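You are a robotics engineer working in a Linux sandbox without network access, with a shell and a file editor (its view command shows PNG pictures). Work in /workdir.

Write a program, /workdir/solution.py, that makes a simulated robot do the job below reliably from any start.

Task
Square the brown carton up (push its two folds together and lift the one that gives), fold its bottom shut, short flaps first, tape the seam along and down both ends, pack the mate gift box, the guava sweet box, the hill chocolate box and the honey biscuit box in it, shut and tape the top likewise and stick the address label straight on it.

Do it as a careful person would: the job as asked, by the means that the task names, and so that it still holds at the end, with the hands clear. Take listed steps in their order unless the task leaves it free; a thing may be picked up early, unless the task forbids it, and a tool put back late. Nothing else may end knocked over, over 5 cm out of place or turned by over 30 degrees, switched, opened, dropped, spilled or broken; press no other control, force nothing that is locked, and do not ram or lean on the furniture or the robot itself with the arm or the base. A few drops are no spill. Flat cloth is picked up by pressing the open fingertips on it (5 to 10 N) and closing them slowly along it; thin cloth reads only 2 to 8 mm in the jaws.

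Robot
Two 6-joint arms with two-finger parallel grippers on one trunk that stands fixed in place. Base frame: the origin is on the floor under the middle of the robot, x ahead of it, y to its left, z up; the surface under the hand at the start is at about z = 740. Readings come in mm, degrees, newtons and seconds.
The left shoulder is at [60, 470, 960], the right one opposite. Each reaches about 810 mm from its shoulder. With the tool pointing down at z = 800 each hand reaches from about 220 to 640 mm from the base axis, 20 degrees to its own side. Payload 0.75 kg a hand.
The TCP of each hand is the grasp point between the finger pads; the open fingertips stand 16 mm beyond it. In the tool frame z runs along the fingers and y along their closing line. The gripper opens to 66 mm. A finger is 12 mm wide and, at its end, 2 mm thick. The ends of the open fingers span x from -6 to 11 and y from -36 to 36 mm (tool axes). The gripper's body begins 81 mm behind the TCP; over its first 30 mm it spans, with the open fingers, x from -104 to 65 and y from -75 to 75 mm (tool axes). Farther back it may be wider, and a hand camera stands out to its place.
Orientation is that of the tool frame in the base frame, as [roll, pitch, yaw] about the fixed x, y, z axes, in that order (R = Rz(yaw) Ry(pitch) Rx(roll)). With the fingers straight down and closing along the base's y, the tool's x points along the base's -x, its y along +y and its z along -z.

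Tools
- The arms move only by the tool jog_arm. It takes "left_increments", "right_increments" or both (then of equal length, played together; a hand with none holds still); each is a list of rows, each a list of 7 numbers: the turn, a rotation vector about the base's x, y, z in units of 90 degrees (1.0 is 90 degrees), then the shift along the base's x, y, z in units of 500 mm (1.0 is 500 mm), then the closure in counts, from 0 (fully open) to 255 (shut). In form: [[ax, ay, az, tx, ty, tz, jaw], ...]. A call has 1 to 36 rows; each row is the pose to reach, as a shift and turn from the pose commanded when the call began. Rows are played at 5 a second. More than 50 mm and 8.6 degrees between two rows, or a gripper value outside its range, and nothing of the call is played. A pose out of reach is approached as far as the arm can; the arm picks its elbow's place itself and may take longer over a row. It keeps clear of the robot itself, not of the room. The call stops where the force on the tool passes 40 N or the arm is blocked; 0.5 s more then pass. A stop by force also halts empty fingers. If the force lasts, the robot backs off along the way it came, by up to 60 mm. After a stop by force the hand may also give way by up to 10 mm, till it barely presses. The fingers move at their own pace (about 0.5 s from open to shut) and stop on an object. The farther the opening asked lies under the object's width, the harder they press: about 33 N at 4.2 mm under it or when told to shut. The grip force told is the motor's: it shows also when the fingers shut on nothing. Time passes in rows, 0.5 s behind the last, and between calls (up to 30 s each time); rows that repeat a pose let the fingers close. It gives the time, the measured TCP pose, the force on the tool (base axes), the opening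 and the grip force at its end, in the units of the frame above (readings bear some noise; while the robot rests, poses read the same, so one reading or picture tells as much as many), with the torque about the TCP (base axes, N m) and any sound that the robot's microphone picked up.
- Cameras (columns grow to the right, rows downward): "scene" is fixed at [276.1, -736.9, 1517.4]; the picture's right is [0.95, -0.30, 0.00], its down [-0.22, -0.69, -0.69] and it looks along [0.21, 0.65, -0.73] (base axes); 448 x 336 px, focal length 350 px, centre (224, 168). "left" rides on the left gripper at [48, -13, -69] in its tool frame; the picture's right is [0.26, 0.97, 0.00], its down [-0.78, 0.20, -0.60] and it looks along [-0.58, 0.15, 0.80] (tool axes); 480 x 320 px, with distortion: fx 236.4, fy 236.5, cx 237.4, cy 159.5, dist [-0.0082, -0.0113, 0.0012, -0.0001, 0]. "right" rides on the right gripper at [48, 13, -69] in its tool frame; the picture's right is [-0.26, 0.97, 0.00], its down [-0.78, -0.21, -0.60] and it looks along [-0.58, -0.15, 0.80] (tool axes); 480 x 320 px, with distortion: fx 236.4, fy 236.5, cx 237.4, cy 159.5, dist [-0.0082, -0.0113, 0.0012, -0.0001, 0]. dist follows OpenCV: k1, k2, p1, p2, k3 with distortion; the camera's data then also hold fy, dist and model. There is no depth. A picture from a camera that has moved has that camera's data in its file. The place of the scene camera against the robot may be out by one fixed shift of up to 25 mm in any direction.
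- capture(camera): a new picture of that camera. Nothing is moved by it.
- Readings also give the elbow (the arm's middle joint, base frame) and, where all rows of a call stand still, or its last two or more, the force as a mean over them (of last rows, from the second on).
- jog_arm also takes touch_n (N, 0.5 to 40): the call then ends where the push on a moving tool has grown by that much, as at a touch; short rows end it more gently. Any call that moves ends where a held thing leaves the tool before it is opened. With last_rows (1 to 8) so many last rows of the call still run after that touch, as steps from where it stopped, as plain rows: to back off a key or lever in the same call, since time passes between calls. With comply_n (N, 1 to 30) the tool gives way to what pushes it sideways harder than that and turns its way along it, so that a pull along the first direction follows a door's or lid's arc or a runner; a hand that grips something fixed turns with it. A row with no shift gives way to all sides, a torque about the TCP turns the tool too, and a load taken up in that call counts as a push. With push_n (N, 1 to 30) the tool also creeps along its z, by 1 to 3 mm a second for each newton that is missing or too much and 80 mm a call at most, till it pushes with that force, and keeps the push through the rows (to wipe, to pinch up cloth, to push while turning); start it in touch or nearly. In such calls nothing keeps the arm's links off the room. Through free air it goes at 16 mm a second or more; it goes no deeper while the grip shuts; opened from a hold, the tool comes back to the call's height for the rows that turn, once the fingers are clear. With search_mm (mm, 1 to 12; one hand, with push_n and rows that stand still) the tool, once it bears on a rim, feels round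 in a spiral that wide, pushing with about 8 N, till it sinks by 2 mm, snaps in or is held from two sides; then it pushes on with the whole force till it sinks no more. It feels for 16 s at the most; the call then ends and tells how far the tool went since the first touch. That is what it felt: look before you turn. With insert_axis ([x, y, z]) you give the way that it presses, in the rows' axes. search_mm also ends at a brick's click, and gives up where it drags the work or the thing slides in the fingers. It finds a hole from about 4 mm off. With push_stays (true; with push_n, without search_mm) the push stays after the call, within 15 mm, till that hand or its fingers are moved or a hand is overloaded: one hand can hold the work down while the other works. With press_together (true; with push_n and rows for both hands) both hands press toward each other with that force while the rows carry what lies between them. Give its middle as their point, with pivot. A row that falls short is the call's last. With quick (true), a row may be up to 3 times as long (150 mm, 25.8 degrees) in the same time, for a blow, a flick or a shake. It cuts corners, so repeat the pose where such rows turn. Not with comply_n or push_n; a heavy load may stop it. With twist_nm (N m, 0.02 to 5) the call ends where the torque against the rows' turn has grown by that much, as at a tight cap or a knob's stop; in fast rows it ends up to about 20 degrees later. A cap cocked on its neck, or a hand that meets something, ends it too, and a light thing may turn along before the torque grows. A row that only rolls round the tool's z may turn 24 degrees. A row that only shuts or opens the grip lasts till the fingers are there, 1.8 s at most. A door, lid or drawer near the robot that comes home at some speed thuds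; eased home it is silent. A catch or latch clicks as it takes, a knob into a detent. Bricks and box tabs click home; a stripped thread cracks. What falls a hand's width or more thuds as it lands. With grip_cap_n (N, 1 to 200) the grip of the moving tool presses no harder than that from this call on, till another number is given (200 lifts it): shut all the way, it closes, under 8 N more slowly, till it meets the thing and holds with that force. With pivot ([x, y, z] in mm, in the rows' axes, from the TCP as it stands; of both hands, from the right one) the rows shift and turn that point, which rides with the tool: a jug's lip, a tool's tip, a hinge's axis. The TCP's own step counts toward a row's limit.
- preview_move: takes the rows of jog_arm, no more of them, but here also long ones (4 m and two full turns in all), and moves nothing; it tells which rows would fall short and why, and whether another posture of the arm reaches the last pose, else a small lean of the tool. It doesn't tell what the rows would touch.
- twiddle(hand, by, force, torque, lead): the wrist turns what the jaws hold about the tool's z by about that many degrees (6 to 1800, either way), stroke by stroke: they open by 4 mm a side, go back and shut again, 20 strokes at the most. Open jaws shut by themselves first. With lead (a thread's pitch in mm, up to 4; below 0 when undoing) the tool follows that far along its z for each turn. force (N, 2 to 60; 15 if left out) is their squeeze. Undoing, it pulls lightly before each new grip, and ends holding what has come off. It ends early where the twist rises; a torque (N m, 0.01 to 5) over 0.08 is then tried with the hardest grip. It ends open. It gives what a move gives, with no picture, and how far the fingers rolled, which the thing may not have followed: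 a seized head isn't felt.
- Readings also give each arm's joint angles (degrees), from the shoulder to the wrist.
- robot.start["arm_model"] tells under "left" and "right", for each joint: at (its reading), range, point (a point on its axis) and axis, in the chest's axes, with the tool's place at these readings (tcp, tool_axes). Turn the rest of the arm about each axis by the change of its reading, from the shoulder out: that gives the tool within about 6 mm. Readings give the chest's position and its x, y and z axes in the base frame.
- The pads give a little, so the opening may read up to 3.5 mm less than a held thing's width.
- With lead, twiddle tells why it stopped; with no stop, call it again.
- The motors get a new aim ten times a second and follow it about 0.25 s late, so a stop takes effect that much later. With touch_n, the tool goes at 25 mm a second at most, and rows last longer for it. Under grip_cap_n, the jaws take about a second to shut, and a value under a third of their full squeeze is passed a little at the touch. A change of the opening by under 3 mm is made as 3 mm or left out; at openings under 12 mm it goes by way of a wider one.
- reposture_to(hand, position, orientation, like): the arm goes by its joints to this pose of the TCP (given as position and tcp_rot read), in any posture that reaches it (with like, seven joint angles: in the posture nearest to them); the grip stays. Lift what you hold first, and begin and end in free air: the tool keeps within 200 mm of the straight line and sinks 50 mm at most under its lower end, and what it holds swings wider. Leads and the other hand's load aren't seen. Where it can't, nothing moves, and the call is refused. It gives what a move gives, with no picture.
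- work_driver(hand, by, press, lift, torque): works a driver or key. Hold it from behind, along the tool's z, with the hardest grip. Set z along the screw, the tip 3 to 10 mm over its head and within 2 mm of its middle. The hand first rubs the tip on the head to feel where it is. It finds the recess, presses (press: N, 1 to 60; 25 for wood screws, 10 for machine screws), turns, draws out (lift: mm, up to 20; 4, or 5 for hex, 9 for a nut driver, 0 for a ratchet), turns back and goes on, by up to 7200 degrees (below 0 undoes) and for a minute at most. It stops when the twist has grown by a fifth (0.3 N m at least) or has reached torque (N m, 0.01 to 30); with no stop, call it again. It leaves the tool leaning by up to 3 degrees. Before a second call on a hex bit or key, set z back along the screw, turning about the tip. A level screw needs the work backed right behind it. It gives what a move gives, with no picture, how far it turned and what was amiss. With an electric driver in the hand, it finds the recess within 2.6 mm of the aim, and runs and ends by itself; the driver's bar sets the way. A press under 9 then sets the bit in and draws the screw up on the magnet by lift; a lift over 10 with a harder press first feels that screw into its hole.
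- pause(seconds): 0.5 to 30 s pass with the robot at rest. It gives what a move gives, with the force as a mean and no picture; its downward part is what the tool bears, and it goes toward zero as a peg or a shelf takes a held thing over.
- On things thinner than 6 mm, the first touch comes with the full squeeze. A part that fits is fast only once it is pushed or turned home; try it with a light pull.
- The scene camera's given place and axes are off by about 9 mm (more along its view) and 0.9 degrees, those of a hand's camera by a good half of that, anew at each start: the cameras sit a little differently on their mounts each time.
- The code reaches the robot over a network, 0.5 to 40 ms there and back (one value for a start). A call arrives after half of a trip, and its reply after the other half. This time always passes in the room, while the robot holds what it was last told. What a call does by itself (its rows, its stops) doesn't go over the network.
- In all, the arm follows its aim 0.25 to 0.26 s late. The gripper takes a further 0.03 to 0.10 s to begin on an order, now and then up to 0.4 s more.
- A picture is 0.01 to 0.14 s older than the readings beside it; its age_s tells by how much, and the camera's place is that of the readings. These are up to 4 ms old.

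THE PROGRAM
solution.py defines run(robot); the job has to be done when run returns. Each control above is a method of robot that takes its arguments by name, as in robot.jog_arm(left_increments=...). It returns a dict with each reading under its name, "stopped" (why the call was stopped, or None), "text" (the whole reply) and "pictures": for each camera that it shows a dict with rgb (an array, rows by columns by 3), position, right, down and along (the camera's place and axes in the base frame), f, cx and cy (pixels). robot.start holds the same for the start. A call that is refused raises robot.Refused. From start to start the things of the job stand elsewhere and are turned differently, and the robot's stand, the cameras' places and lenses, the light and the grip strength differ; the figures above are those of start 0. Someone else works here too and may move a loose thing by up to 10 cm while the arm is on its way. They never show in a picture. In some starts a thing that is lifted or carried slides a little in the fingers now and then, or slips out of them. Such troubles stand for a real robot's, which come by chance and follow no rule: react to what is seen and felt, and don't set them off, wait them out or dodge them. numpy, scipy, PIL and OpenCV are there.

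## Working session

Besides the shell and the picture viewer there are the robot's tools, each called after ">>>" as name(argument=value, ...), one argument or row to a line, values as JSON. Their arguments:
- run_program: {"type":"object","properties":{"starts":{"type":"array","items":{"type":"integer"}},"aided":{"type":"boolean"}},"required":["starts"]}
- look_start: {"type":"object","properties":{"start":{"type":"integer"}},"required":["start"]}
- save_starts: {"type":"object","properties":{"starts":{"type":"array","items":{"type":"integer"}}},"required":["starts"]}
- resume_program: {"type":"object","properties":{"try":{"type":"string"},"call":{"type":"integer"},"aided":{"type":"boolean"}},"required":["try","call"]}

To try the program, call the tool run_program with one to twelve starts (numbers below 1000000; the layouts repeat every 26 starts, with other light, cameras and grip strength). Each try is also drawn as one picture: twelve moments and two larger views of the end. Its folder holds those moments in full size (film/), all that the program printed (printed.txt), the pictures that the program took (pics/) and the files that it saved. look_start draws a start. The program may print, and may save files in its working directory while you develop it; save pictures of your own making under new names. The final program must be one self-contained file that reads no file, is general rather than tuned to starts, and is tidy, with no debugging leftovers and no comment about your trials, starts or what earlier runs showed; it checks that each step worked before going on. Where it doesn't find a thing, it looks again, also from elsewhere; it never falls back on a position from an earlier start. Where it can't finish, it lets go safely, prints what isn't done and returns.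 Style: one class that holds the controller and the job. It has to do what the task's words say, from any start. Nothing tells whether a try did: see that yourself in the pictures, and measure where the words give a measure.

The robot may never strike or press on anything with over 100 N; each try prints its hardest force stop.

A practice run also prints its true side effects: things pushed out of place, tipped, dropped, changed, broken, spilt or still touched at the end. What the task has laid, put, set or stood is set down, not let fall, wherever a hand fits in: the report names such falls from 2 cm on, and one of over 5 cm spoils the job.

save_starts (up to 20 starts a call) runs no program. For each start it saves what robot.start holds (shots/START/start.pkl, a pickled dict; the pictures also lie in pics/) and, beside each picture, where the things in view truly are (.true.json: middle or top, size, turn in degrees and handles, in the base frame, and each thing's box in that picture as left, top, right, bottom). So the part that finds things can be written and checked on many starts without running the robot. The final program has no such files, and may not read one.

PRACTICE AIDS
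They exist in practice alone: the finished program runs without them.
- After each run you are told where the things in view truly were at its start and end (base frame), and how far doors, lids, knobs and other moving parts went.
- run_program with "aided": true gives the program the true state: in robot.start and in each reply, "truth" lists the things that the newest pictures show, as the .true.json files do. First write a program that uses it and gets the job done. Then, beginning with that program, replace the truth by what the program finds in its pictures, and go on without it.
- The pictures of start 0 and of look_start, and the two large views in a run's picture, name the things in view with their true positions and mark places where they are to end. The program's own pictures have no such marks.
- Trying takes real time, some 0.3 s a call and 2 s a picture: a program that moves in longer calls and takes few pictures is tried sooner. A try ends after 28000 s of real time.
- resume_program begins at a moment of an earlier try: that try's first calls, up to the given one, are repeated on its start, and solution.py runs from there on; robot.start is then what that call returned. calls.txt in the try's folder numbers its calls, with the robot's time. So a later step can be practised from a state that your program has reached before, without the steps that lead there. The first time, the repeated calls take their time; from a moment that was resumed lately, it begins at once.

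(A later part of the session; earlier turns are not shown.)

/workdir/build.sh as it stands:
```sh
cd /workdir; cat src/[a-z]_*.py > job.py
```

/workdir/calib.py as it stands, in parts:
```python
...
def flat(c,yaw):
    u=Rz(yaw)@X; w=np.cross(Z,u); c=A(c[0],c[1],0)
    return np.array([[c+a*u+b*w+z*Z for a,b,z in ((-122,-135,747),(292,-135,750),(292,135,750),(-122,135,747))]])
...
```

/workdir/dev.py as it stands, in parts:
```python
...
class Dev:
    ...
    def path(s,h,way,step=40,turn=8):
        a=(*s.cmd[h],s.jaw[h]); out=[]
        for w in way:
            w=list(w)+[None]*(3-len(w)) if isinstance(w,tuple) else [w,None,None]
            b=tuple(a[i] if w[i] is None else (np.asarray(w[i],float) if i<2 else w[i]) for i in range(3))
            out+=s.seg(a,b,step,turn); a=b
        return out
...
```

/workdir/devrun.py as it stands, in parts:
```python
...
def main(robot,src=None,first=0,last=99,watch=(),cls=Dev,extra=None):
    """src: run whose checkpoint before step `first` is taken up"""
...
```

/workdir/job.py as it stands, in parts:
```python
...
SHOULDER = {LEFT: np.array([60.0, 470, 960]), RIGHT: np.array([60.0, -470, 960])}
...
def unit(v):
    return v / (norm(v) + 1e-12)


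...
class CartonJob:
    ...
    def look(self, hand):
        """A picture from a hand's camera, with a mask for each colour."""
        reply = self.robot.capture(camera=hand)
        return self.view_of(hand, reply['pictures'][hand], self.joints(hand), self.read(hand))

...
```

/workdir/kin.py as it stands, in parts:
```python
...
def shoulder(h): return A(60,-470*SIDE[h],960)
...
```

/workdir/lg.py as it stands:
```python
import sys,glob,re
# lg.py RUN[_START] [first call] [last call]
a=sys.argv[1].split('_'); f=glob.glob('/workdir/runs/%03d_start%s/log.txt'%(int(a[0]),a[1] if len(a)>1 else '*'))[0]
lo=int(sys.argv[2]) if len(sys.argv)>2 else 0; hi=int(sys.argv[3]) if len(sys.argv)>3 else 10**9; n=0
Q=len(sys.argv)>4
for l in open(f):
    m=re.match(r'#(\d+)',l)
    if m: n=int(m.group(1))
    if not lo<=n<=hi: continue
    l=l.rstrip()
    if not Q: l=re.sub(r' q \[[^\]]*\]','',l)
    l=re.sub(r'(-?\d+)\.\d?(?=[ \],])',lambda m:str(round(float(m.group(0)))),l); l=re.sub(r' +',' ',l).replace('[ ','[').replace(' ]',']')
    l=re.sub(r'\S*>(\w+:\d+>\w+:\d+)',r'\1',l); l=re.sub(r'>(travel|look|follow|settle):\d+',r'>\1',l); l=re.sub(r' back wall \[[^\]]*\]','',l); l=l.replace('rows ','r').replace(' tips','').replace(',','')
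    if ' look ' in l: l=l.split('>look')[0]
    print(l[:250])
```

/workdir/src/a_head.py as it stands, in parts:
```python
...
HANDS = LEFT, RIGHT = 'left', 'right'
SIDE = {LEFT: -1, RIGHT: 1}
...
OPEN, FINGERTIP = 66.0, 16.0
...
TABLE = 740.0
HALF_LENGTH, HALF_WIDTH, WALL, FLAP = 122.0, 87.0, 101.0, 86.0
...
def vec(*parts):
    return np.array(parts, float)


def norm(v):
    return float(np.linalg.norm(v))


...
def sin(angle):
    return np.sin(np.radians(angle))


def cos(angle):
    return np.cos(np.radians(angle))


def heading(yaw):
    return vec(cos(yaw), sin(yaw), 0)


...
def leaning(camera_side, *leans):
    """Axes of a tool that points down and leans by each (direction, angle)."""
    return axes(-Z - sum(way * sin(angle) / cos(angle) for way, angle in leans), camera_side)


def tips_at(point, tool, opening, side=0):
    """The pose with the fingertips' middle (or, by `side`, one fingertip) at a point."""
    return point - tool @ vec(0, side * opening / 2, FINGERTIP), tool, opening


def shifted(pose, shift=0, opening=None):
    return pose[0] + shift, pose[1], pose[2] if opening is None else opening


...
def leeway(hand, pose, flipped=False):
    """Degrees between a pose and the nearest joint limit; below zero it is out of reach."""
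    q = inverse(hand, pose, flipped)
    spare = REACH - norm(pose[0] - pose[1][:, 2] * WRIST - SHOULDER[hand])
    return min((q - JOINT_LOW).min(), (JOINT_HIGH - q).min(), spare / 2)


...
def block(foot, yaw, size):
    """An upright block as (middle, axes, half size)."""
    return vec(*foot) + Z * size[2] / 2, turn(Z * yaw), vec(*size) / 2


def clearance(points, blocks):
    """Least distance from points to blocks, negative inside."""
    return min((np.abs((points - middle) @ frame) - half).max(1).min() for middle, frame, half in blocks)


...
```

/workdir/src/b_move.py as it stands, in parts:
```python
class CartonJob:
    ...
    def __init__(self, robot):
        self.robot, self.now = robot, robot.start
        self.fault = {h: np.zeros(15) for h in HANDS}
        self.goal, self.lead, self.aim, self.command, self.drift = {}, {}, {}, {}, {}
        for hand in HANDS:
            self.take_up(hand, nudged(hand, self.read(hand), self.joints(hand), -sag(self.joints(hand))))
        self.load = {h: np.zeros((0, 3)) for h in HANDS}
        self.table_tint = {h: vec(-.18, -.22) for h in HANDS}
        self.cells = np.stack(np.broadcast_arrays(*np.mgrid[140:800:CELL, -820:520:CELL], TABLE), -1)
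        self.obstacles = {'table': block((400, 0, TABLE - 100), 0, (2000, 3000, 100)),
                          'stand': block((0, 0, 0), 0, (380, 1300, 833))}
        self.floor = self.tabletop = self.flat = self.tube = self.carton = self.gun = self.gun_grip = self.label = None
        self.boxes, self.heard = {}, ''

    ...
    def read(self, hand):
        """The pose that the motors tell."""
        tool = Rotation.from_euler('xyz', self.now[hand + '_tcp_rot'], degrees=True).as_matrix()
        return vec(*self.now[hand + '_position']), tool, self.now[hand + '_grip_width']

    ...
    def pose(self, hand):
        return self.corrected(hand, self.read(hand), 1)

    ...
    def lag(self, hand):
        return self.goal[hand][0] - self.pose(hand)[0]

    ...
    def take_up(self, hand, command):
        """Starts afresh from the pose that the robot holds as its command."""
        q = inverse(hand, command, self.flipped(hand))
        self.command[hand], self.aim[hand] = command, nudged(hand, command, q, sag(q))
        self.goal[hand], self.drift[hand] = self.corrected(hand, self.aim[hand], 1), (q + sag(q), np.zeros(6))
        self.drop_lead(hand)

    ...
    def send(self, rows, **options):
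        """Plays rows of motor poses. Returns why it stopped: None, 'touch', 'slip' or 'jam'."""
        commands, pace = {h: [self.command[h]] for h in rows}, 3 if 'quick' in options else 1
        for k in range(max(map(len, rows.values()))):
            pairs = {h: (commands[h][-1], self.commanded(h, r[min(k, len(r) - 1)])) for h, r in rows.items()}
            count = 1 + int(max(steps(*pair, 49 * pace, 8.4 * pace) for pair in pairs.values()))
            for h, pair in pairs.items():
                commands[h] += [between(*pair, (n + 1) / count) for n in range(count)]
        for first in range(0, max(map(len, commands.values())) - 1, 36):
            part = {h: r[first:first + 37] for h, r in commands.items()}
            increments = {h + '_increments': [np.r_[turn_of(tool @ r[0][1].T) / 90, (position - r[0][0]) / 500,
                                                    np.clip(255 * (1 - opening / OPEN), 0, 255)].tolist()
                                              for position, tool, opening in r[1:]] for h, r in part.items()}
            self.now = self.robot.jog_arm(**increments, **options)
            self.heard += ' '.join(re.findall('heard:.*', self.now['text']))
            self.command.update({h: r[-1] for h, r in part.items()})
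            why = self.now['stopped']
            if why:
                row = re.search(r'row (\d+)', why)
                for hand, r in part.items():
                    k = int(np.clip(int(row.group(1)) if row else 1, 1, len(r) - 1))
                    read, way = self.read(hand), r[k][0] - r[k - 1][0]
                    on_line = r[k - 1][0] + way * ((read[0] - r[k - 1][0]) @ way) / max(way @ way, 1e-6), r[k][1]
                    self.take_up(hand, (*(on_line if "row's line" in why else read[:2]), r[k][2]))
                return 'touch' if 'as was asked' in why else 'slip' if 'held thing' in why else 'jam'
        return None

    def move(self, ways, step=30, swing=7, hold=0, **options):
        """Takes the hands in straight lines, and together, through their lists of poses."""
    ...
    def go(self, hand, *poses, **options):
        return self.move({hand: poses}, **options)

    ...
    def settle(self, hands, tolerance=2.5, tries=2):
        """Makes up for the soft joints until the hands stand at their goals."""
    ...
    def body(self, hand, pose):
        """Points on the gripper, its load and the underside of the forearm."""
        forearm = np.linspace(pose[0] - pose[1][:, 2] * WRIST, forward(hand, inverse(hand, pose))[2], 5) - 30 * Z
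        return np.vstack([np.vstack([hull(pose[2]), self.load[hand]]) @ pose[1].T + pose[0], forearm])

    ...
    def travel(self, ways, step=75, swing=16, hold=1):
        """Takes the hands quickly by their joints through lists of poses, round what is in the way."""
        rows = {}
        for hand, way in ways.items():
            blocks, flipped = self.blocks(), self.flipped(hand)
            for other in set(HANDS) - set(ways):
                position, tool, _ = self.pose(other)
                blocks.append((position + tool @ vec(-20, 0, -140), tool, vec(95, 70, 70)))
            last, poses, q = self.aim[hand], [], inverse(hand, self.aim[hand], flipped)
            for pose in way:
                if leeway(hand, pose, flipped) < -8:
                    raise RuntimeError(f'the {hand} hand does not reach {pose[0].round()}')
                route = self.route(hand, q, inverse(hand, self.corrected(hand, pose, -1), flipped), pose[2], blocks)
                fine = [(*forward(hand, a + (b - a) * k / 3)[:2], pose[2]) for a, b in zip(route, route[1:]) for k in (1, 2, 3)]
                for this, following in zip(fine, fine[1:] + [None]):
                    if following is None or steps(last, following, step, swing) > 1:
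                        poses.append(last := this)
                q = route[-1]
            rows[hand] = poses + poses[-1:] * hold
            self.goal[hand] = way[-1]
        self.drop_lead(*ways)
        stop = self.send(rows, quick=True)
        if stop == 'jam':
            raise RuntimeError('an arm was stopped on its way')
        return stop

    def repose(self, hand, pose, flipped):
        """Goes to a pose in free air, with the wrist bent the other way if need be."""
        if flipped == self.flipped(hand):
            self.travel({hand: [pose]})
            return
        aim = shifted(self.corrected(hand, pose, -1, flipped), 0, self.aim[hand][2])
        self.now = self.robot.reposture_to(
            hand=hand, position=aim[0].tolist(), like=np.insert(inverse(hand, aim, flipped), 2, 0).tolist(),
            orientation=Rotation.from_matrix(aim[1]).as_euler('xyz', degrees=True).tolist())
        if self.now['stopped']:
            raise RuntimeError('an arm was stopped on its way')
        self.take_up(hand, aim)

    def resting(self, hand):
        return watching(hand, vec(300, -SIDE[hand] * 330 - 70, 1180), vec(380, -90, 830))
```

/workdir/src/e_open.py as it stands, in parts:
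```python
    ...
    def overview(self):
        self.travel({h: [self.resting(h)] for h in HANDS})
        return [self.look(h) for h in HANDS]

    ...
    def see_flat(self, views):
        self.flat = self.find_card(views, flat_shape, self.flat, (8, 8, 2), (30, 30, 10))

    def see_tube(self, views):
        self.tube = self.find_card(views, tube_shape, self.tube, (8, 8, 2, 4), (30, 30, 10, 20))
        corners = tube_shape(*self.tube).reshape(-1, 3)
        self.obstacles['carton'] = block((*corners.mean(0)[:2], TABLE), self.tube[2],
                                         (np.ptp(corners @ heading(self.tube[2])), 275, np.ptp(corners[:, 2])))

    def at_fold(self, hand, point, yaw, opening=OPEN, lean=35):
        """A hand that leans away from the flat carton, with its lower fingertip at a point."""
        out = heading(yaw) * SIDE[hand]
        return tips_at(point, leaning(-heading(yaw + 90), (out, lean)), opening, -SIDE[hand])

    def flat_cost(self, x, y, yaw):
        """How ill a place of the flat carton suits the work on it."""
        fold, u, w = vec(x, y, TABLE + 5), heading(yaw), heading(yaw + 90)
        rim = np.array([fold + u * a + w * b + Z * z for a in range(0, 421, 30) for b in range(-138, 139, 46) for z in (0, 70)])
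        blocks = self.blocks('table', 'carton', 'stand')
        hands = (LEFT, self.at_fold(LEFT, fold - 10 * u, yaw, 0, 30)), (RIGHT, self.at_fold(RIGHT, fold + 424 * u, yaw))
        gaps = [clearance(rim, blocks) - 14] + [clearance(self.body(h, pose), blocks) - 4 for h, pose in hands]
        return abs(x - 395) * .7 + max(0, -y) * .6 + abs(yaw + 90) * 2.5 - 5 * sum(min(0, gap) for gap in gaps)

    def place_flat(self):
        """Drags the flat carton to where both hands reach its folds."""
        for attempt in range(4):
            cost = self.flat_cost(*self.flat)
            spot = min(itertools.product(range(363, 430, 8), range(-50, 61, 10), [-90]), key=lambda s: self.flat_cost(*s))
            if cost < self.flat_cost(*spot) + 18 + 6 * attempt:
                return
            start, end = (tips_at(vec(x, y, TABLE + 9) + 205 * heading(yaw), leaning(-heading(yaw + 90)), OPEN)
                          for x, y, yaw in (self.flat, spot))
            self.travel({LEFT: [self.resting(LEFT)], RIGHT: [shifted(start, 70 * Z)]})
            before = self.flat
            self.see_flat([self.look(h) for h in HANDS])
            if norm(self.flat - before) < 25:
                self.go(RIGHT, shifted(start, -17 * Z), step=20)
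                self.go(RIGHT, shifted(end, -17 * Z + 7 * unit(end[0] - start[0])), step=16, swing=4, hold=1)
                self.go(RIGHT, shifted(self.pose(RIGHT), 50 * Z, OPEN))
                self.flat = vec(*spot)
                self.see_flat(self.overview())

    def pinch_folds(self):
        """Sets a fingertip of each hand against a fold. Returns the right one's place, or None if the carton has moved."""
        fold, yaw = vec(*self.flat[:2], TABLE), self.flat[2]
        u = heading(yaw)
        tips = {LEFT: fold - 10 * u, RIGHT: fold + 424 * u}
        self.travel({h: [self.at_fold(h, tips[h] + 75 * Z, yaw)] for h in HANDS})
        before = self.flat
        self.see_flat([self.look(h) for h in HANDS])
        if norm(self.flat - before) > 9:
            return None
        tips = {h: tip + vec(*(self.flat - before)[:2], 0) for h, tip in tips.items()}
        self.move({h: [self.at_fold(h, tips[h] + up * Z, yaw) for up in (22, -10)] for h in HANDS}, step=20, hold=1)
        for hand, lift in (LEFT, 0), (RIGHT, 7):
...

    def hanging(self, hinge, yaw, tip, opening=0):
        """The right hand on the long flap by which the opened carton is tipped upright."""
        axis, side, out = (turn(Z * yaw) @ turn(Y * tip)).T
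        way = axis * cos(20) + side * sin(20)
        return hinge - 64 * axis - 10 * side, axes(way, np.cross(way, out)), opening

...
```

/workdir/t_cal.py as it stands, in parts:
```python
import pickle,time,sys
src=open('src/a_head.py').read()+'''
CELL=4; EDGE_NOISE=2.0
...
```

```bash
cd /workdir; python3 - <<'E'
import re
p='src/e_open.py'; s=open(p).read()
a=s.index('    def flat_cost'); b=s.index('    def hanging')
s=s[:a]+'''    def flat_cost(self, x, y, yaw):
        """How ill a place of the flat carton suits the work on it."""
        fold, u, w = vec(x, y, TABLE + 5), heading(yaw), heading(yaw + 90)
        rim = np.array([fold + u * a + w * b + Z * z for a in range(0, 421, 30) for b in range(-138, 139, 46) for z in (0, 70)])
        blocks = self.blocks('table', 'carton', 'stand')
        hands = (LEFT, self.at_fold(LEFT, fold - 14 * u, yaw, 0, 38)), (RIGHT, self.at_fold(RIGHT, fold + 424 * u, yaw))
        gaps = [clearance(rim, blocks) - 14] + [clearance(self.body(h, pose), blocks) - 4 for h, pose in hands]
        gaps += [x - 360, 435 - x, y + 55, 3 * (8 - abs(yaw + 90))]
        return (abs(x - 395) + abs(y + 10) + abs(yaw + 90)) / 10 - 4 * sum(min(0, gap) for gap in gaps)

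    def on_flat(self, hand, place, alone):
        """Fingertips on the flat carton, to drag it."""
        u = heading(place[2])
        point = vec(*place[:2], TABLE + 12) + u * (205 if alone else 50 if hand == LEFT else 320)
        return tips_at(point, leaning(-np.cross(Z, u), (u * SIDE[hand], 0 if alone else 28)), OPEN if alone else 0)

    def place_flat(self):
        """Drags the flat carton to where both hands reach its folds."""
        for attempt in range(5):
            spot = min(itertools.product(range(367, 430, 7), range(-45, 56, 10), [-90]), key=lambda s: self.flat_cost(*s))
            if self.flat_cost(*self.flat) < self.flat_cost(*spot) + 12 + 8 * attempt:
                return
            alone = leeway(LEFT, self.on_flat(LEFT, self.flat, False)) < 3
            hands = [RIGHT] if alone else HANDS
            if alone:
                spot = *(spot[:2] + 100 * (heading(spot[2]) - heading(self.flat[2]))[:2]), self.flat[2]
            self.travel({LEFT: [self.resting(LEFT)]} | {h: [shifted(self.on_flat(h, self.flat, alone), 70 * Z)] for h in hands})
            before = self.flat
            self.see_flat([self.look(h) for h in HANDS])
            if norm(self.flat - before) > 25:
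                continue
            self.move({h: [shifted(self.on_flat(h, self.flat, alone), -8 * Z)] for h in hands}, step=20, hold=1)
            press = {h: (self.tips(h)[2] - TABLE - 12 - 7) * Z for h in hands}
            self.move({h: [shifted(self.on_flat(h, self.flat + (spot - self.flat) * k, alone), press[h]) for k in (0, .35, .7, 1.06)]
                       for h in hands}, step=18, swing=4, hold=1)
            self.move({h: [shifted(self.pose(h), 50 * Z, self.goal[h][2])] for h in hands})
            self.flat = vec(*spot)
            self.see_flat(self.overview())

    def pinch_folds(self):
        """Sets a fingertip of each hand against a fold. Returns their places, or None if the carton has moved."""
        fold, yaw = vec(*self.flat[:2], TABLE), self.flat[2]
        u = heading(yaw)
        tips = {LEFT: fold - 10 * u, RIGHT: fold + 424 * u}
        self.travel({h: [self.at_fold(h, tips[h] + 75 * Z, yaw)] for h in HANDS})
        before = self.flat
        self.see_flat([self.look(h) for h in HANDS])
        if norm(self.flat - before) > 9:
            return None
        tips = {h: tip + vec(*(self.flat - before)[:2], 0) for h, tip in tips.items()}
        self.move({h: [self.at_fold(h, tips[h] + up * Z, yaw) for up in (22, -8)] for h in HANDS}, step=20, hold=1)
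        for hand, lift in (LEFT, -5), (RIGHT, 6):
            tips[hand][2] = self.tips(hand, -SIDE[hand])[2] + lift
        if max(tip[2] for tip in tips.values()) > TABLE + 20:
            raise RuntimeError('a fingertip does not get down to the table')
        self.move({h: [self.at_fold(h, tips[h], yaw)] for h in HANDS})
        self.settle([RIGHT], 1.5, 3)
        for push in (38, 10, 8, 8):
            self.go(RIGHT, shifted(self.goal[RIGHT], -push * u), step=10)
            if self.lag(RIGHT) @ -u > 15:
                return tips[LEFT], self.tips(RIGHT, -1)
        raise RuntimeError('the folds are not to be felt')

    def swing_wall(self, foot, *arc, **options):
        """Leads the right fingertip round the carton's right foot, through (angle, radius, push, press, lean)."""
        u = heading(self.flat[2])
        self.go(RIGHT, *(self.at_fold(RIGHT, foot + radius * (u * cos(angle) + Z * sin(angle)) - push * u - press * Z,
                                      self.flat[2], OPEN, lean) for angle, radius, push, press, lean in arc), **options)

    def square_up(self):
        """Pushes the two folds together, lifts the right one, and takes the walls well past upright."""
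        for _ in range(6):
            self.place_flat()
            folds = self.pinch_folds()
            if folds is None:
                continue
            yaw = self.flat[2]
            u = heading(yaw)
            foot = folds[1] - 170 * u - 2 * Z
            self.swing_wall(foot, (1, 170, 22, 0, 35), (9, 170, 24, 0, 35), (14, 166, 20, 0, 35), (21, 166, 16, 0, 35), step=8)
            self.go(LEFT, *(self.at_fold(LEFT, folds[0] + 3 * u, yaw, OPEN * k / 5, 38 - k / 2) for k in range(4, -1, -1)))
            self.swing_wall(foot, *((a, 165, 12, 0, min(35, 95 - a)) for a in (32, 43, 54, 65, 76)), step=16)
            foot = foot + ((self.tips(LEFT) - foot) @ u + 2 * HALF_LENGTH + 3) * u
            self.swing_wall(foot, (84, 162, 8, 0, 13), (90, 162, 10, 2, 11), (92, 162, 10, 13, 11), step=10)
            self.go(LEFT, shifted(self.goal[LEFT], 60 * Z - 45 * u), shifted(self.goal[LEFT], 190 * Z - 150 * u), step=40)
            self.swing_wall(foot, *((a, 174, (135 - a) / 5, 12 + (155 - a) / 5, 11) for a in (100, 110, 119, 127, 135, 135)), step=15)
            self.swing_wall(foot, *((a, 174, 0, a / 8 + 6, 11) for a in (122, 108, 94, 80)), (70, 190, 0, 0, 11), (66, 260, 0, 0, 20), step=20)
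            self.tube = vec(*(foot - 2 * HALF_LENGTH * u)[:2], yaw, 70)
            self.obstacles['carton'] = block((*(foot - 90 * u)[:2], TABLE), yaw, (320, 275, 172))
            self.see_tube(self.overview())
            if self.tube[3] > 55:
                return
            del self.obstacles['carton']
            if self.tube[3] > 12:
                break
            self.flat = self.tube[:3]
        raise RuntimeError('the carton does not open')

'''+s[b:]
open(p,'w').write(s)
p='src/b_move.py'; s=open(p).read()
s=s.replace("""                    self.take_up(hand, (*(on_line if "row's line" in why else read[:2]), r[k][2]))
""","""                    self.take_up(hand, (*(on_line if "row's line" in why else read[:2]), r[k][2]))
                    self.unsure.add(hand)
""")
s=s.replace("""            raise RuntimeError('an arm was stopped on its way')
        return stop
""","""            raise RuntimeError('an arm was stopped on its way')
        for hand in self.unsure & set(ways) if hold and not stop else ():
            (position, tool, opening), aim, read = self.command[hand], self.aim[hand], self.read(hand)
            self.command[hand] = position + read[0] - aim[0], read[1] @ aim[1].T @ tool, opening
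            self.unsure.remove(hand)
        return stop
""")
s=s.replace("""        self.take_up(hand, aim)

    def resting""","""        self.take_up(hand, aim)
        self.unsure.discard(hand)

    def resting""")
open(p,'w').write(s)
p='src/a_head.py'; s=open(p).read()
s=s.replace("self.boxes, self.heard = {}, ''","self.boxes, self.heard, self.unsure = {}, '', set()")
open(p,'w').write(s)
E
sh build.sh; cat mall.sh; sh mall.sh; for n in $(seq 0 25); do grep -v "fold_\|flap" /tmp/m$n.txt | grep -v "^start\|^    \[\|calls" | cut -c1-170 | sed "s/^/$n:/"; done | grep -v "take_box\|park" | head -70
```

```text
cd /workdir; seq 0 25 | xargs -P 2 -I{} sh -c 'python3 mock.py {} > /tmp/m{}.txt'
0:  FAILED find the things AttributeError("'Dry' object has no attribute 'unsure'") ~~~~~~^^^^^^^^^^^^^^^^^^^^^^^^^^^^^^^^^^^^^^^^^^^^^^^^^^^^^^^^
0:                 for h, (eye, target, roll) in zip(HANDS, station)})
0:                 ^^^^^^^^^^^^^^^^^^^^^^^^^^^^^^^^^^^^^^^^^^^^^^^^^^^
0:  File "/workdir/job.py", line 463, in travel
0:    for hand in self.unsure & set(ways) if hold and not stop else ():
0:                ^^^^^^^^^^^
0:AttributeError: 'Dry' object has no attribute 'unsure'
0:
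1:  FAILED find the things AttributeError("'Dry' object has no attribute 'unsure'") ~~~~~~^^^^^^^^^^^^^^^^^^^^^^^^^^^^^^^^^^^^^^^^^^^^^^^^^^^^^^^^
1:                 for h, (eye, target, roll) in zip(HANDS, station)})
1:                 ^^^^^^^^^^^^^^^^^^^^^^^^^^^^^^^^^^^^^^^^^^^^^^^^^^^
1:  File "/workdir/job.py", line 463, in travel
1:    for hand in self.unsure & set(ways) if hold and not stop else ():
1:                ^^^^^^^^^^^
1:AttributeError: 'Dry' object has no attribute 'unsure'
1:
2:  FAILED find the things AttributeError("'Dry' object has no attribute 'unsure'") ~~~~~~^^^^^^^^^^^^^^^^^^^^^^^^^^^^^^^^^^^^^^^^^^^^^^^^^^^^^^^^
2:                 for h, (eye, target, roll) in zip(HANDS, station)})
2:                 ^^^^^^^^^^^^^^^^^^^^^^^^^^^^^^^^^^^^^^^^^^^^^^^^^^^
2:  File "/workdir/job.py", line 463, in travel
2:    for hand in self.unsure & set(ways) if hold and not stop else ():
2:                ^^^^^^^^^^^
2:AttributeError: 'Dry' object has no attribute 'unsure'
2:
3:  FAILED find the things AttributeError("'Dry' object has no attribute 'unsure'") ~~~~~~^^^^^^^^^^^^^^^^^^^^^^^^^^^^^^^^^^^^^^^^^^^^^^^^^^^^^^^^
3:                 for h, (eye, target, roll) in zip(HANDS, station)})
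3:                 ^^^^^^^^^^^^^^^^^^^^^^^^^^^^^^^^^^^^^^^^^^^^^^^^^^^
3:  File "/workdir/job.py", line 463, in travel
3:    for hand in self.unsure & set(ways) if hold and not stop else ():
3:                ^^^^^^^^^^^
3:AttributeError: 'Dry' object has no attribute 'unsure'
3:
4:  FAILED find the things AttributeError("'Dry' object has no attribute 'unsure'") ~~~~~~^^^^^^^^^^^^^^^^^^^^^^^^^^^^^^^^^^^^^^^^^^^^^^^^^^^^^^^^
4:                 for h, (eye, target, roll) in zip(HANDS, station)})
4:                 ^^^^^^^^^^^^^^^^^^^^^^^^^^^^^^^^^^^^^^^^^^^^^^^^^^^
4:  File "/workdir/job.py", line 463, in travel
4:    for hand in self.unsure & set(ways) if hold and not stop else ():
4:                ^^^^^^^^^^^
4:AttributeError: 'Dry' object has no attribute 'unsure'
4:
5:  FAILED find the things AttributeError("'Dry' object has no attribute 'unsure'") ~~~~~~^^^^^^^^^^^^^^^^^^^^^^^^^^^^^^^^^^^^^^^^^^^^^^^^^^^^^^^^
5:                 for h, (eye, target, roll) in zip(HANDS, station)})
5:                 ^^^^^^^^^^^^^^^^^^^^^^^^^^^^^^^^^^^^^^^^^^^^^^^^^^^
5:  File "/workdir/job.py", line 463, in travel
5:    for hand in self.unsure & set(ways) if hold and not stop else ():
5:                ^^^^^^^^^^^
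5:AttributeError: 'Dry' object has no attribute 'unsure'
5:
6:  FAILED find the things AttributeError("'Dry' object has no attribute 'unsure'") ~~~~~~^^^^^^^^^^^^^^^^^^^^^^^^^^^^^^^^^^^^^^^^^^^^^^^^^^^^^^^^
6:                 for h, (eye, target, roll) in zip(HANDS, station)})
6:                 ^^^^^^^^^^^^^^^^^^^^^^^^^^^^^^^^^^^^^^^^^^^^^^^^^^^
6:  File "/workdir/job.py", line 463, in travel
6:    for hand in self.unsure & set(ways) if hold and not stop else ():
6:                ^^^^^^^^^^^
6:AttributeError: 'Dry' object has no attribute 'unsure'
6:
7:  FAILED find the things AttributeError("'Dry' object has no attribute 'unsure'") ~~~~~~^^^^^^^^^^^^^^^^^^^^^^^^^^^^^^^^^^^^^^^^^^^^^^^^^^^^^^^^
7:                 for h, (eye, target, roll) in zip(HANDS, station)})
7:                 ^^^^^^^^^^^^^^^^^^^^^^^^^^^^^^^^^^^^^^^^^^^^^^^^^^^
7:  File "/workdir/job.py", line 463, in travel
7:    for hand in self.unsure & set(ways) if hold and not stop else ():
7:                ^^^^^^^^^^^
7:AttributeError: 'Dry' object has no attribute 'unsure'
7:
8:  FAILED find the things AttributeError("'Dry' object has no attribute 'unsure'") ~~~~~~^^^^^^^^^^^^^^^^^^^^^^^^^^^^^^^^^^^^^^^^^^^^^^^^^^^^^^^^
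8:                 for h, (eye, target, roll) in zip(HANDS, station)})
8:                 ^^^^^^^^^^^^^^^^^^^^^^^^^^^^^^^^^^^^^^^^^^^^^^^^^^^
8:  File "/workdir/job.py", line 463, in travel
8:    for hand in self.unsure & set(ways) if hold and not stop else ():
8:                ^^^^^^^^^^^
```

```bash
cd /workdir; grep -n "self.heard" src/a_head.py src/b_move.py | head -3; sed -i "s/self.boxes, self.heard = {}, ''/self.boxes, self.heard, self.unsure = {}, '', set()/" src/b_move.py; sed -i 's|12 + (155 - a) / 5|14 + (160 - a) / 5|' src/e_open.py; sh build.sh; python3 mock.py 0 | head -20 | cut -c1-200
```

```text
src/b_move.py:16:        self.boxes, self.heard = {}, ''
src/b_move.py:81:            self.heard += ' '.join(re.findall('heard:.*', self.now['text']))
start 0
    [(270, 315, 75, True), (326, 167, 131, True), (375, 255, 120, True), (497, 194, -89, True)]
    flat [395.  -5. -90.] 0
   fold_long_flaps:1154>follow:399 hands -1
   t 123 calls 82 pics 20 findthi 8+0; makeroo 20+0; placepla 8+0; squareup 24+1; standup 20+0; foldfla 15+0; foldfla 28+1
```

```bash
cd /workdir; sh mall.sh; for n in $(seq 0 25); do grep -v "fold_\|flap" /tmp/m$n.txt | grep -v "^start\|^    \[\|calls" | cut -c1-170 | sed "s/^/$n:/"; done | grep -v "take_box\|park" | head -70
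```

```text
0:    flat [395.  -5. -90.] 0
1:    flat [367. -35. -90.] 5
2:    flat [395. -25. -90.] 2
2:   square_up:999>pinch_folds:976 right gun 0 [ 400. -435.  766.]
3:    flat [383. -36. -83.] 4
4:    flat [374. -25. -90.] 4
5:    flat [395.  25. -90.] 4
6:    flat [381. -35. -90.] 4
7:    flat [398. -15. -92.] 1
8:    flat [367. -25. -90.] 65
9:    flat [367. -15. -90.] 3
10:    flat [395.  -5. -90.] 0
11:    flat [395.  45. -90.] 6
12:    flat [409.  55. -90.] 14
12:   square_up:999>pinch_folds:976 right gun -10 [ 416. -353.  764.]
13:    flat [367.  55. -90.] 44
13:   square_up:999>pinch_folds:976 right gun -11 [ 373. -353.  762.]
13:   square_up:999>pinch_folds:981 right gun -7 [ 371. -352.  781.]
14:    flat [ 437.  -24. -115.] 221
14:   square_up:999>pinch_folds:976 right stand -12 [ 267. -394.  779.]
14:   square_up:999>pinch_folds:981 right stand -14 [ 265. -394.  780.]
14:   square_up:999>pinch_folds:984 right stand -5 [ 275. -384.  780.]
15:    flat [402.  -5. -90.] 1
16:    flat [367.  55. -90.] 75
16:   square_up:999>pinch_folds:976 right gun -12 [ 374. -352.  762.]
16:   square_up:999>pinch_folds:981 right gun -8 [ 371. -352.  781.]
16:   square_up:1006 left feeder -6 [367.  73. 750.]
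16:   square_up:1006 left label -4 [368.  68. 755.]
17:    flat [381. -35. -90.] 4
18:    flat [367. -15. -90.] 27
18:   square_up:1006 left honey biscuit box -1 [373.  -1. 761.]
19:    flat [374. -15. -90.] 3
20:    flat [395.   5. -90.] 2
21:    flat [367.   5. -90.] 16
21:   square_up:999>pinch_folds:976 right gun -9 [ 373. -403.  765.]
21:   square_up:999>pinch_folds:981 right gun -1 [ 371. -403.  783.]
22:   place_flat:957 right gun -2 [ 355. -406.  758.]
22:   place_flat:959 right gun -6 [ 357. -406.  747.]
22:    flat [388.  25. -90.] 80
23:    flat [395.  55. -90.] 53
23:   square_up:999>pinch_folds:976 right gun -11 [ 402. -353.  765.]
23:   square_up:999>pinch_folds:981 right gun -5 [ 399. -353.  784.]
24:    flat [395.  55. -90.] 6
25:    flat [388. -15. -90.] 1
```

```bash
cd /workdir; python3 - <<'E'
p='src/e_open.py'; s=open(p).read()
a=s.index('    def on_flat'); b=s.index('    def pinch_folds')
s=s[:a]+'''    def on_flat(self, hand, place, distance, lean):
        """Shut fingers on the flat carton, at a distance from its left fold, leaning toward their shoulder."""
        point = vec(*place[:2], TABLE + 12) + heading(place[2]) * distance
        return tips_at(point, leaning(-X, (unit((SHOULDER[hand] - point) * (1, 1, 0)), lean)), 0)

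    def place_flat(self):
        """Drags the flat carton to where both hands reach its folds; only two hands can turn it."""
        for attempt in range(5):
            lean = next((a for a in range(10, 42, 3) if leeway(LEFT, shifted(self.on_flat(LEFT, self.flat, 45, a), 70 * Z)) > 3), None)
            holds = {LEFT: (45, lean), RIGHT: (320, 10)} if lean else {RIGHT: (205, 0)}
            spot = vec(*min(itertools.product(range(367, 500, 7), range(-45, 56, 10), [-90 if lean else self.flat[2]]),
                            key=lambda s: self.flat_cost(*s)))
            if self.flat_cost(*self.flat) < self.flat_cost(*spot) + 12 + 8 * attempt:
                return
            self.travel({LEFT: [self.resting(LEFT)]} | {h: [shifted(self.on_flat(h, self.flat, *holds[h]), 70 * Z)] for h in holds})
            before = self.flat
            self.see_flat([self.look(h) for h in HANDS])
            if norm(self.flat - before) > 25:
                continue
            self.move({h: [shifted(self.on_flat(h, self.flat, *holds[h]), -8 * Z)] for h in holds}, step=20, hold=1)
            press = {h: (self.tips(h)[2] - TABLE - 12 - 7) * Z for h in holds}
            self.move({h: [shifted(self.on_flat(h, self.flat + (spot - self.flat) * k, *holds[h]), press[h]) for k in (0, .35, .7, 1.06)]
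                       for h in holds}, step=18, swing=4, hold=1)
            self.move({h: [shifted(self.pose(h), 50 * Z, 0)] for h in holds})
            self.flat = spot
            self.see_flat(self.overview())

'''+s[b:]
s=s.replace("blocks = self.blocks('table', 'carton', 'stand')\n        hands = (LEFT","blocks = self.blocks('table', 'carton')\n        hands = (LEFT")
open(p,'w').write(s)
E
sh build.sh; sh mall.sh; for n in $(seq 0 25); do grep -v "fold_\|flap" /tmp/m$n.txt | grep -v "^start\|^    \[\|calls" | cut -c1-170 | sed "s/^/$n:/"; done | grep -v "take_box\|park\|gun" | head -70
```

```text
0:    flat [395.  -5. -90.] 0
1:    flat [367. -35. -90.] 5
2:    flat [395. -25. -90.] 2
3:    flat [395. -15. -83.] 1
4:    flat [374. -25. -90.] 4
5:    flat [395.  25. -90.] 4
6:    flat [381. -35. -90.] 4
7:   place_flat:957 left reach -1 [ 439. -127.  751.] [58. 69. 41. -0. 32. 63.]
7:    flat [395. -15. -90.] 0
8:   place_flat:957 left reach 0 [366. -74. 741.] [61. 67. 40. -0. 62. 61.]
8:    flat [367. -25. -90.] 65
9:    flat [367. -15. -90.] 3
10:    flat [395.  -5. -90.] 0
11:    flat [395.  45. -90.] 6
12:    flat [409.  55. -90.] 14
13:    flat [367.  55. -90.] 44
14:    flat [395. -15. -90.] 0
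15:    flat [402.  -5. -90.] 1
16:    flat [367.  55. -90.] 75
16:   square_up:1004 left feeder -6 [367.  73. 750.]
16:   square_up:1004 left label -4 [368.  68. 755.]
17:    flat [381. -35. -90.] 4
18:    flat [367. -15. -90.] 27
18:   square_up:1004 left honey biscuit box -1 [373.  -1. 761.]
19:    flat [374. -15. -90.] 3
20:    flat [395.   5. -90.] 2
21:    flat [367.   5. -90.] 16
22:    flat [388.  25. -90.] 80
23:    flat [395.  55. -90.] 53
24:    flat [395.  55. -90.] 6
25:    flat [388. -15. -90.] 1
```

```bash
cd /workdir; cat > solution.py <<'E'
import sys; sys.path.insert(0,'/workdir')
from devrun import *
def run(robot): main(robot,src=74,first=2,last=6,watch=(r'swing_wall',r'square_up:\d+$',r'stand_up:\d+$',r'_flaps:\d+$'))
E
```

```text
(no output)
```

>>> resume_program(
  try="074_start0",
  call=30,
  aided=true,
)

```text
start 0: the program ran to its end; ended at 256 s after 218 calls; force stops 1, the hardest at 40 N; side effects: parcel back bottom is still touched; parcel front bottom is still touched; picture: runs/075_start0/film.png
truly, at the start (base frame, mm): brown carton middle [420.0, -165.0, 742.0], turned -90.0 degrees; mate gift box middle [330.0, 25.0, 760.0], turned 0.0 degrees; brown carton inside top [375.0, -165.0, 828.0], turned -90.0 degrees; guava sweet box middle [326.0, 167.0, 757.0], turned 131.0 degrees; hill chocolate box middle [481.0, 93.0, 753.0], turned -162.0 degrees; honey biscuit box middle [497.0, 194.0, 760.0], turned -89.0 degrees; address label middle [590.0, 80.0, 815.0], turned -90.0 degrees; brown carton left bottom flap middle [330.0, -130.0, 749.0], turned to 0.0 degrees (shut 90.0, open 0.0); brown carton front bottom flap middle [326.0, -165.0, 742.0], turned to 0.0 degrees (shut 90.0, open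 0.0); brown carton left wall middle [420.0, -130.0, 749.0], turned to 2.0 degrees (shut 90.0, open 0.0); label feeder middle [616.0, 80.0, 777.0], turned -90.0 degrees; brown carton back bottom flap middle [326.0, -335.0, 752.0], turned to 0.0 degrees (shut 90.0, open 0.0); brown carton left top flap middle [510.0, -130.0, 749.0], turned to 0.0 degrees (shut 90.0, open 0.0); brown carton front top flap middle [514.0, -165.0, 742.0], turned to 0.0 degrees (shut 90.0, open 0.0); brown carton back wall middle [420.0, -335.0, 752.0], turned to 178.0 degrees (shut 90.0, open 0.0); brown carton right bottom flap middle [330.0, -370.0, 745.0], turned to -0.0 degrees (shut 90.0, open 0.0)
truly, at the end (base frame, mm): brown carton middle [425.0, 38.0, 876.0], turned 168.0 degrees; mate gift box middle [621.0, 207.0, 760.0], turned -180.0 degrees; guava sweet box middle [393.0, 144.0, 757.0], turned 131.0 degrees; honey biscuit box middle [497.0, 194.0, 760.0], turned -89.0 degrees; address label middle [590.0, 80.0, 815.0], turned -90.0 degrees; brown carton right bottom flap middle [329.0, -31.0, 924.0], turned to 88.7 degrees (shut 90.0, open 0.0); brown carton back bottom flap middle [392.0, -106.0, 961.0], turned to 38.7 degrees (shut 90.0, open 0.0); brown carton right wall middle [287.0, -22.0, 876.0], turned to 89.2 degrees (shut 90.0, open 0.0); brown carton back wall middle [387.0, -132.0, 876.0], turned to 90.8 degrees (shut 90.0, open 0.0); brown carton front bottom flap middle [416.0, -3.0, 938.0], turned to 75.4 degrees (shut 90.0, open 0.0); brown carton left bottom flap middle [483.0, -63.0, 924.0], turned to 89.1 degrees (shut 90.0, open 0.0); brown carton right top flap middle [287.0, -22.0, 786.0], turned to -0.0 degrees (shut 90.0, open 0.0); brown carton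 back top flap middle [386.0, -135.0, 783.0], turned to -4.6 degrees (shut 90.0, open 0.0); brown carton left wall middle [525.0, -72.0, 876.0], turned to 89.2 degrees (shut 90.0, open 0.0); brown carton front top flap middle [424.0, 34.0, 783.0], turned to 4.2 degrees (shut 90.0, open 0.0); label feeder middle [616.0, 80.0, 777.0], turned -90.0 degrees
truly, parts that move: brown carton left bottom flap turns from 90 (shut) to 0 (open) degrees: 0 at the start, -0.2 to 102.6 on the way, 89.1 at the end; brown carton front bottom flap turns from 90 (shut) to 0 (open) degrees: 0 at the start, -2.4 to 77.2 on the way, 75.4 at the end; brown carton left wall turns from 90 (shut) to 0 (open) degrees: 2 at the start, 2 to 135 on the way, 89.2 at the end; brown carton back bottom flap turns from 90 (shut) to 0 (open) degrees: 0 at the start, -3.1 to 65.1 on the way, 38.7 at the end; brown carton left top flap turns from 90 (shut) to 0 (open) degrees: 0 at the start, 0 to 0.8 on the way, 0.8 at the end; brown carton front top flap turns from 90 (shut) to 0 (open) degrees: 0 at the start, 0 to 4.2 on the way, 4.2 at the end; brown carton back wall turns from 90 (shut) to 0 (open) degrees: 178 at the start, 45 to 178 on the way, 90.8 at the end; brown carton right bottom flap turns from 90 (shut) to 0 (open) degrees: -0 at the start, -0.2 to 108.2 on the way, 88.7 at the end
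== step 2 place: call 30, sim 37, wall 0
== step 3 square the carton up: call 39, sim 46, wall 27
== step 4 stand it up: call 181, sim 188, wall 520
== step 5 fold the short bottom flaps: call 198, sim 209, wall 628
== step 6 fold the long bottom flaps: call 216, sim 226, wall 733
== end: call 248, sim 256, wall 922 {'jog_arm': 819, 'capture': 93}
```

```bash
cd /workdir; python3 lg.py 75 30 75 | grep -v "^ T"
```

```text
#31 t40 place_flat:950>travel r7 | l [414 -91 819] lag [7 2 3] F [-4 6 0] w 0 | r [421 -363 820] lag [0 -1 2] F [1 -1 2] w 0.0
#32 look left place_flat:952
#33 look right place_flat:952
 fit see_flat:913>find_card:907 [421 -44 -90] -> [426 -50 -89] sd [2 1 0] agree 0.89
#34 t41 place_flat:955 r5 | l [429 -99 757] lag [-3 3 -13] F [-9 13 12] w 0 | r [436 -371 755] lag [-6 1 -10] F [-8 -3 25] w 0.0
#35 t43 place_flat:957 r5 | l [398 -61 759] lag [-4 2 -8] F [7 -8 0] w 0 | r [402 -335 754] lag [-9 2 -7] F [6 -2 7] w 0.0
#36 t44 place_flat:959 r2 | l [397 -61 806] lag [0 0 3] F [1 -1 -3] w 0 | r [402 -335 802] lag [0 0 3] F [-1 0 -4] w 0.0
#37 t46 overview:897>travel r7 | l [335 190 1112] lag [-2 1 5] F [5 -4 3] w 66 | r [334 -339 1109] lag [0 0 2] F [-2 0 -3] w 66.0
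#38 look left overview:898
#39 look right overview:898
 fit see_flat:913>find_card:907 [395 -7 -90] -> [400 -7 -91] sd [1 0 0] agree 0.99
== step 3 square the carton up: call 39 sim 46 wall 27
#40 t48 pinch_folds:968>travel r7 | l [399 -24 831] lag [2 0 2] F [-5 6 2] w 66 | r [396 -406 832] lag [1 2 2] F [1 0 2] w 66.0
#41 look left pinch_folds:970
#42 look right pinch_folds:970
 fit see_flat:913>find_card:907 [400 -7 -93] -> [402 -9 -91] sd [1 0 0] agree 0.77
#43 t50 square_up:997>pinch_folds:974 r6 | l [403 -28 761] lag [-1 2 -10] F [-11 14 18] w 66 | r [396 -408 761] lag [2 2 -10] F [-18 -3 35] w 63.7
#44 t51 square_up:997>pinch_folds:979 r1 | l [403 -29 762] lag [-2 2 -6] F [5 -4 2] w 66 | r [396 -408 765] lag [2 2 2] F [2 -1 -4] w 66.0
#45 t52 pinch_folds:980>settle r1 | r [398 -406 768] lag [0 0 0] F [4 -1 -3] w 66.0
#46 t53 square_up:997>pinch_folds:982 r4 | r [404 -385 767] lag [-6 16 0] F [4 -12 -1] w 66.0
#47 t56 square_up:1003>swing_wall:990 r11 | r [413 -378 823] lag [-8 23 1] F [-2 -13 -3] w 66.0
 P48 front [403 -118 758] -89 8 btf 0 bw 178 ftf 0 lbf 0 ltf 0 lw 2 rbf 0 rtf 0 rw 2
#49 t58 square_up:1004 r5 | l [422 5 751] lag [-19 -8 -14] F [6 2 10] w 4.8
 P50 front [413 -114 761] -92 8 bbf -0 btf 0 bw 178 lbf 0 ltf 0 lw 2 rbf 0 rtf -0 rw 2
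#51 t60 square_up:1005>swing_wall:990 r12 | r [407 -236 918] lag [-1 -2 -1] F [-5 -3 -1] w 66.0
 P52 front [415 -108 742] -92 0 bbf 0 btf 0 bw 178 fbf 0 ftf 0 lbf 0 ltf 0 lw 2 rw 2
#53 t62 square_up:1007>swing_wall:990 r7 | r [407 -191 902] lag [-1 -1 -1] F [-1 -2 2] w 66.0
 P54 front [415 -108 742] -92 0 bbf 0 btf 0 bw 178 fbf 0 ftf 0 lbf 0 ltf 0 lw 2 rw 2
#55 t64 square_up:1008 r7 | l [405 148 923] lag [-2 -1 4] F [6 -4 -2] w 0.0
 P56 front [415 -108 742] -92 0 bbf 0 btf 0 bw 178 fbf 0 ftf 0 lbf 0 ltf 0 lw 2 rbf 0 rw 2
#57 t67 square_up:1009>swing_wall:990 r11 | r [408 -83 858] lag [-1 -2 -1] F [-5 -5 0] w 66.0
 P58 front [415 -108 742] -92 0 bbf 0 btf 0 bw 178 fbf 0 ftf 0 lbf 0 ltf 0 lw 2 rw 2
#59 t71 square_up:1010>swing_wall:990 r18 | r [407 -315 995] lag [-2 0 0] F [0 0 -4] w 66.0
 P60 front [415 -108 742] -92 0 bbf 0 btf 0 bw 178 lbf 0 lw 2 rbf 0 rtf -0 rw 2
#61 t73 overview:897>travel r5 | l [334 192 1114] lag [-1 -1 3] F [1 0 -4] w 66 | r [335 -339 1110] lag [-1 1 2] F [0 1 -2] w 66.0
#62 look left overview:898
#63 look right overview:898
 fit see_tube:916>find_card:907 [360 -4 -95 38] -> [394 15 -92 19] sd [2 1 0 1] agree 0.48
#64 t74 find_card:904>travel r3 | l [312 228 1185] lag [0 -1 2] F [-1 -1 -4] w 66 | r [313 -373 1180] lag [0 0 1] F [-1 0 -4] w 66.0
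#65 look left find_card:905
#66 look right find_card:905
 fit see_tube:916>find_card:907 [352 -12 -89 34] -> [398 14 -91 16] sd [3 1 1 2] agree 0.53
#67 t75 find_card:904>travel r2 | l [297 253 1235] lag [0 -1 3] F [-4 2 -6] w 66 | r [298 -399 1230] lag [0 1 1] F [-4 0 -6] w 66.0
#68 look left find_card:905
#69 look right find_card:905
 fit see_tube:916>find_card:907 [424 12 -95 10] -> [420 21 -91 2] sd [1 1 0 1] agree 0.84
#70 t78 place_flat:950>travel r9 | l [417 -24 821] lag [1 0 1] F [-7 10 0] w 0 | r [411 -299 822] lag [1 0 0] F [1 0 2] w 0.0
#71 look left place_flat:952
#72 look right place_flat:952
 fit see_flat:913>find_card:907 [420 13 -91] -> [425 10 -92] sd [2 1 1] agree 0.84
#73 t80 square_up:996>place_flat:955 r5 | l [427 -36 756] lag [-3 2 -12] F [-8 14 12] w 0 | r [415 -309 754] lag [-2 0 -10] F [-8 -3 29] w 0.0
#74 t81 square_up:996>place_flat:957 r5 | l [402 -57 752] lag [-8 -4 -4] F [-6 13 5] w 0 | r [404 -330 756] lag [-10 -6 -9] F [6 4 8] w 0.0
#75 t82 square_up:996>place_flat:959 r2 | l [402 -57 800] lag [0 0 3] F [0 -2 -3] w 0 | r [403 -331 804] lag [1 1 2] F [0 0 -4] w 0.0
```

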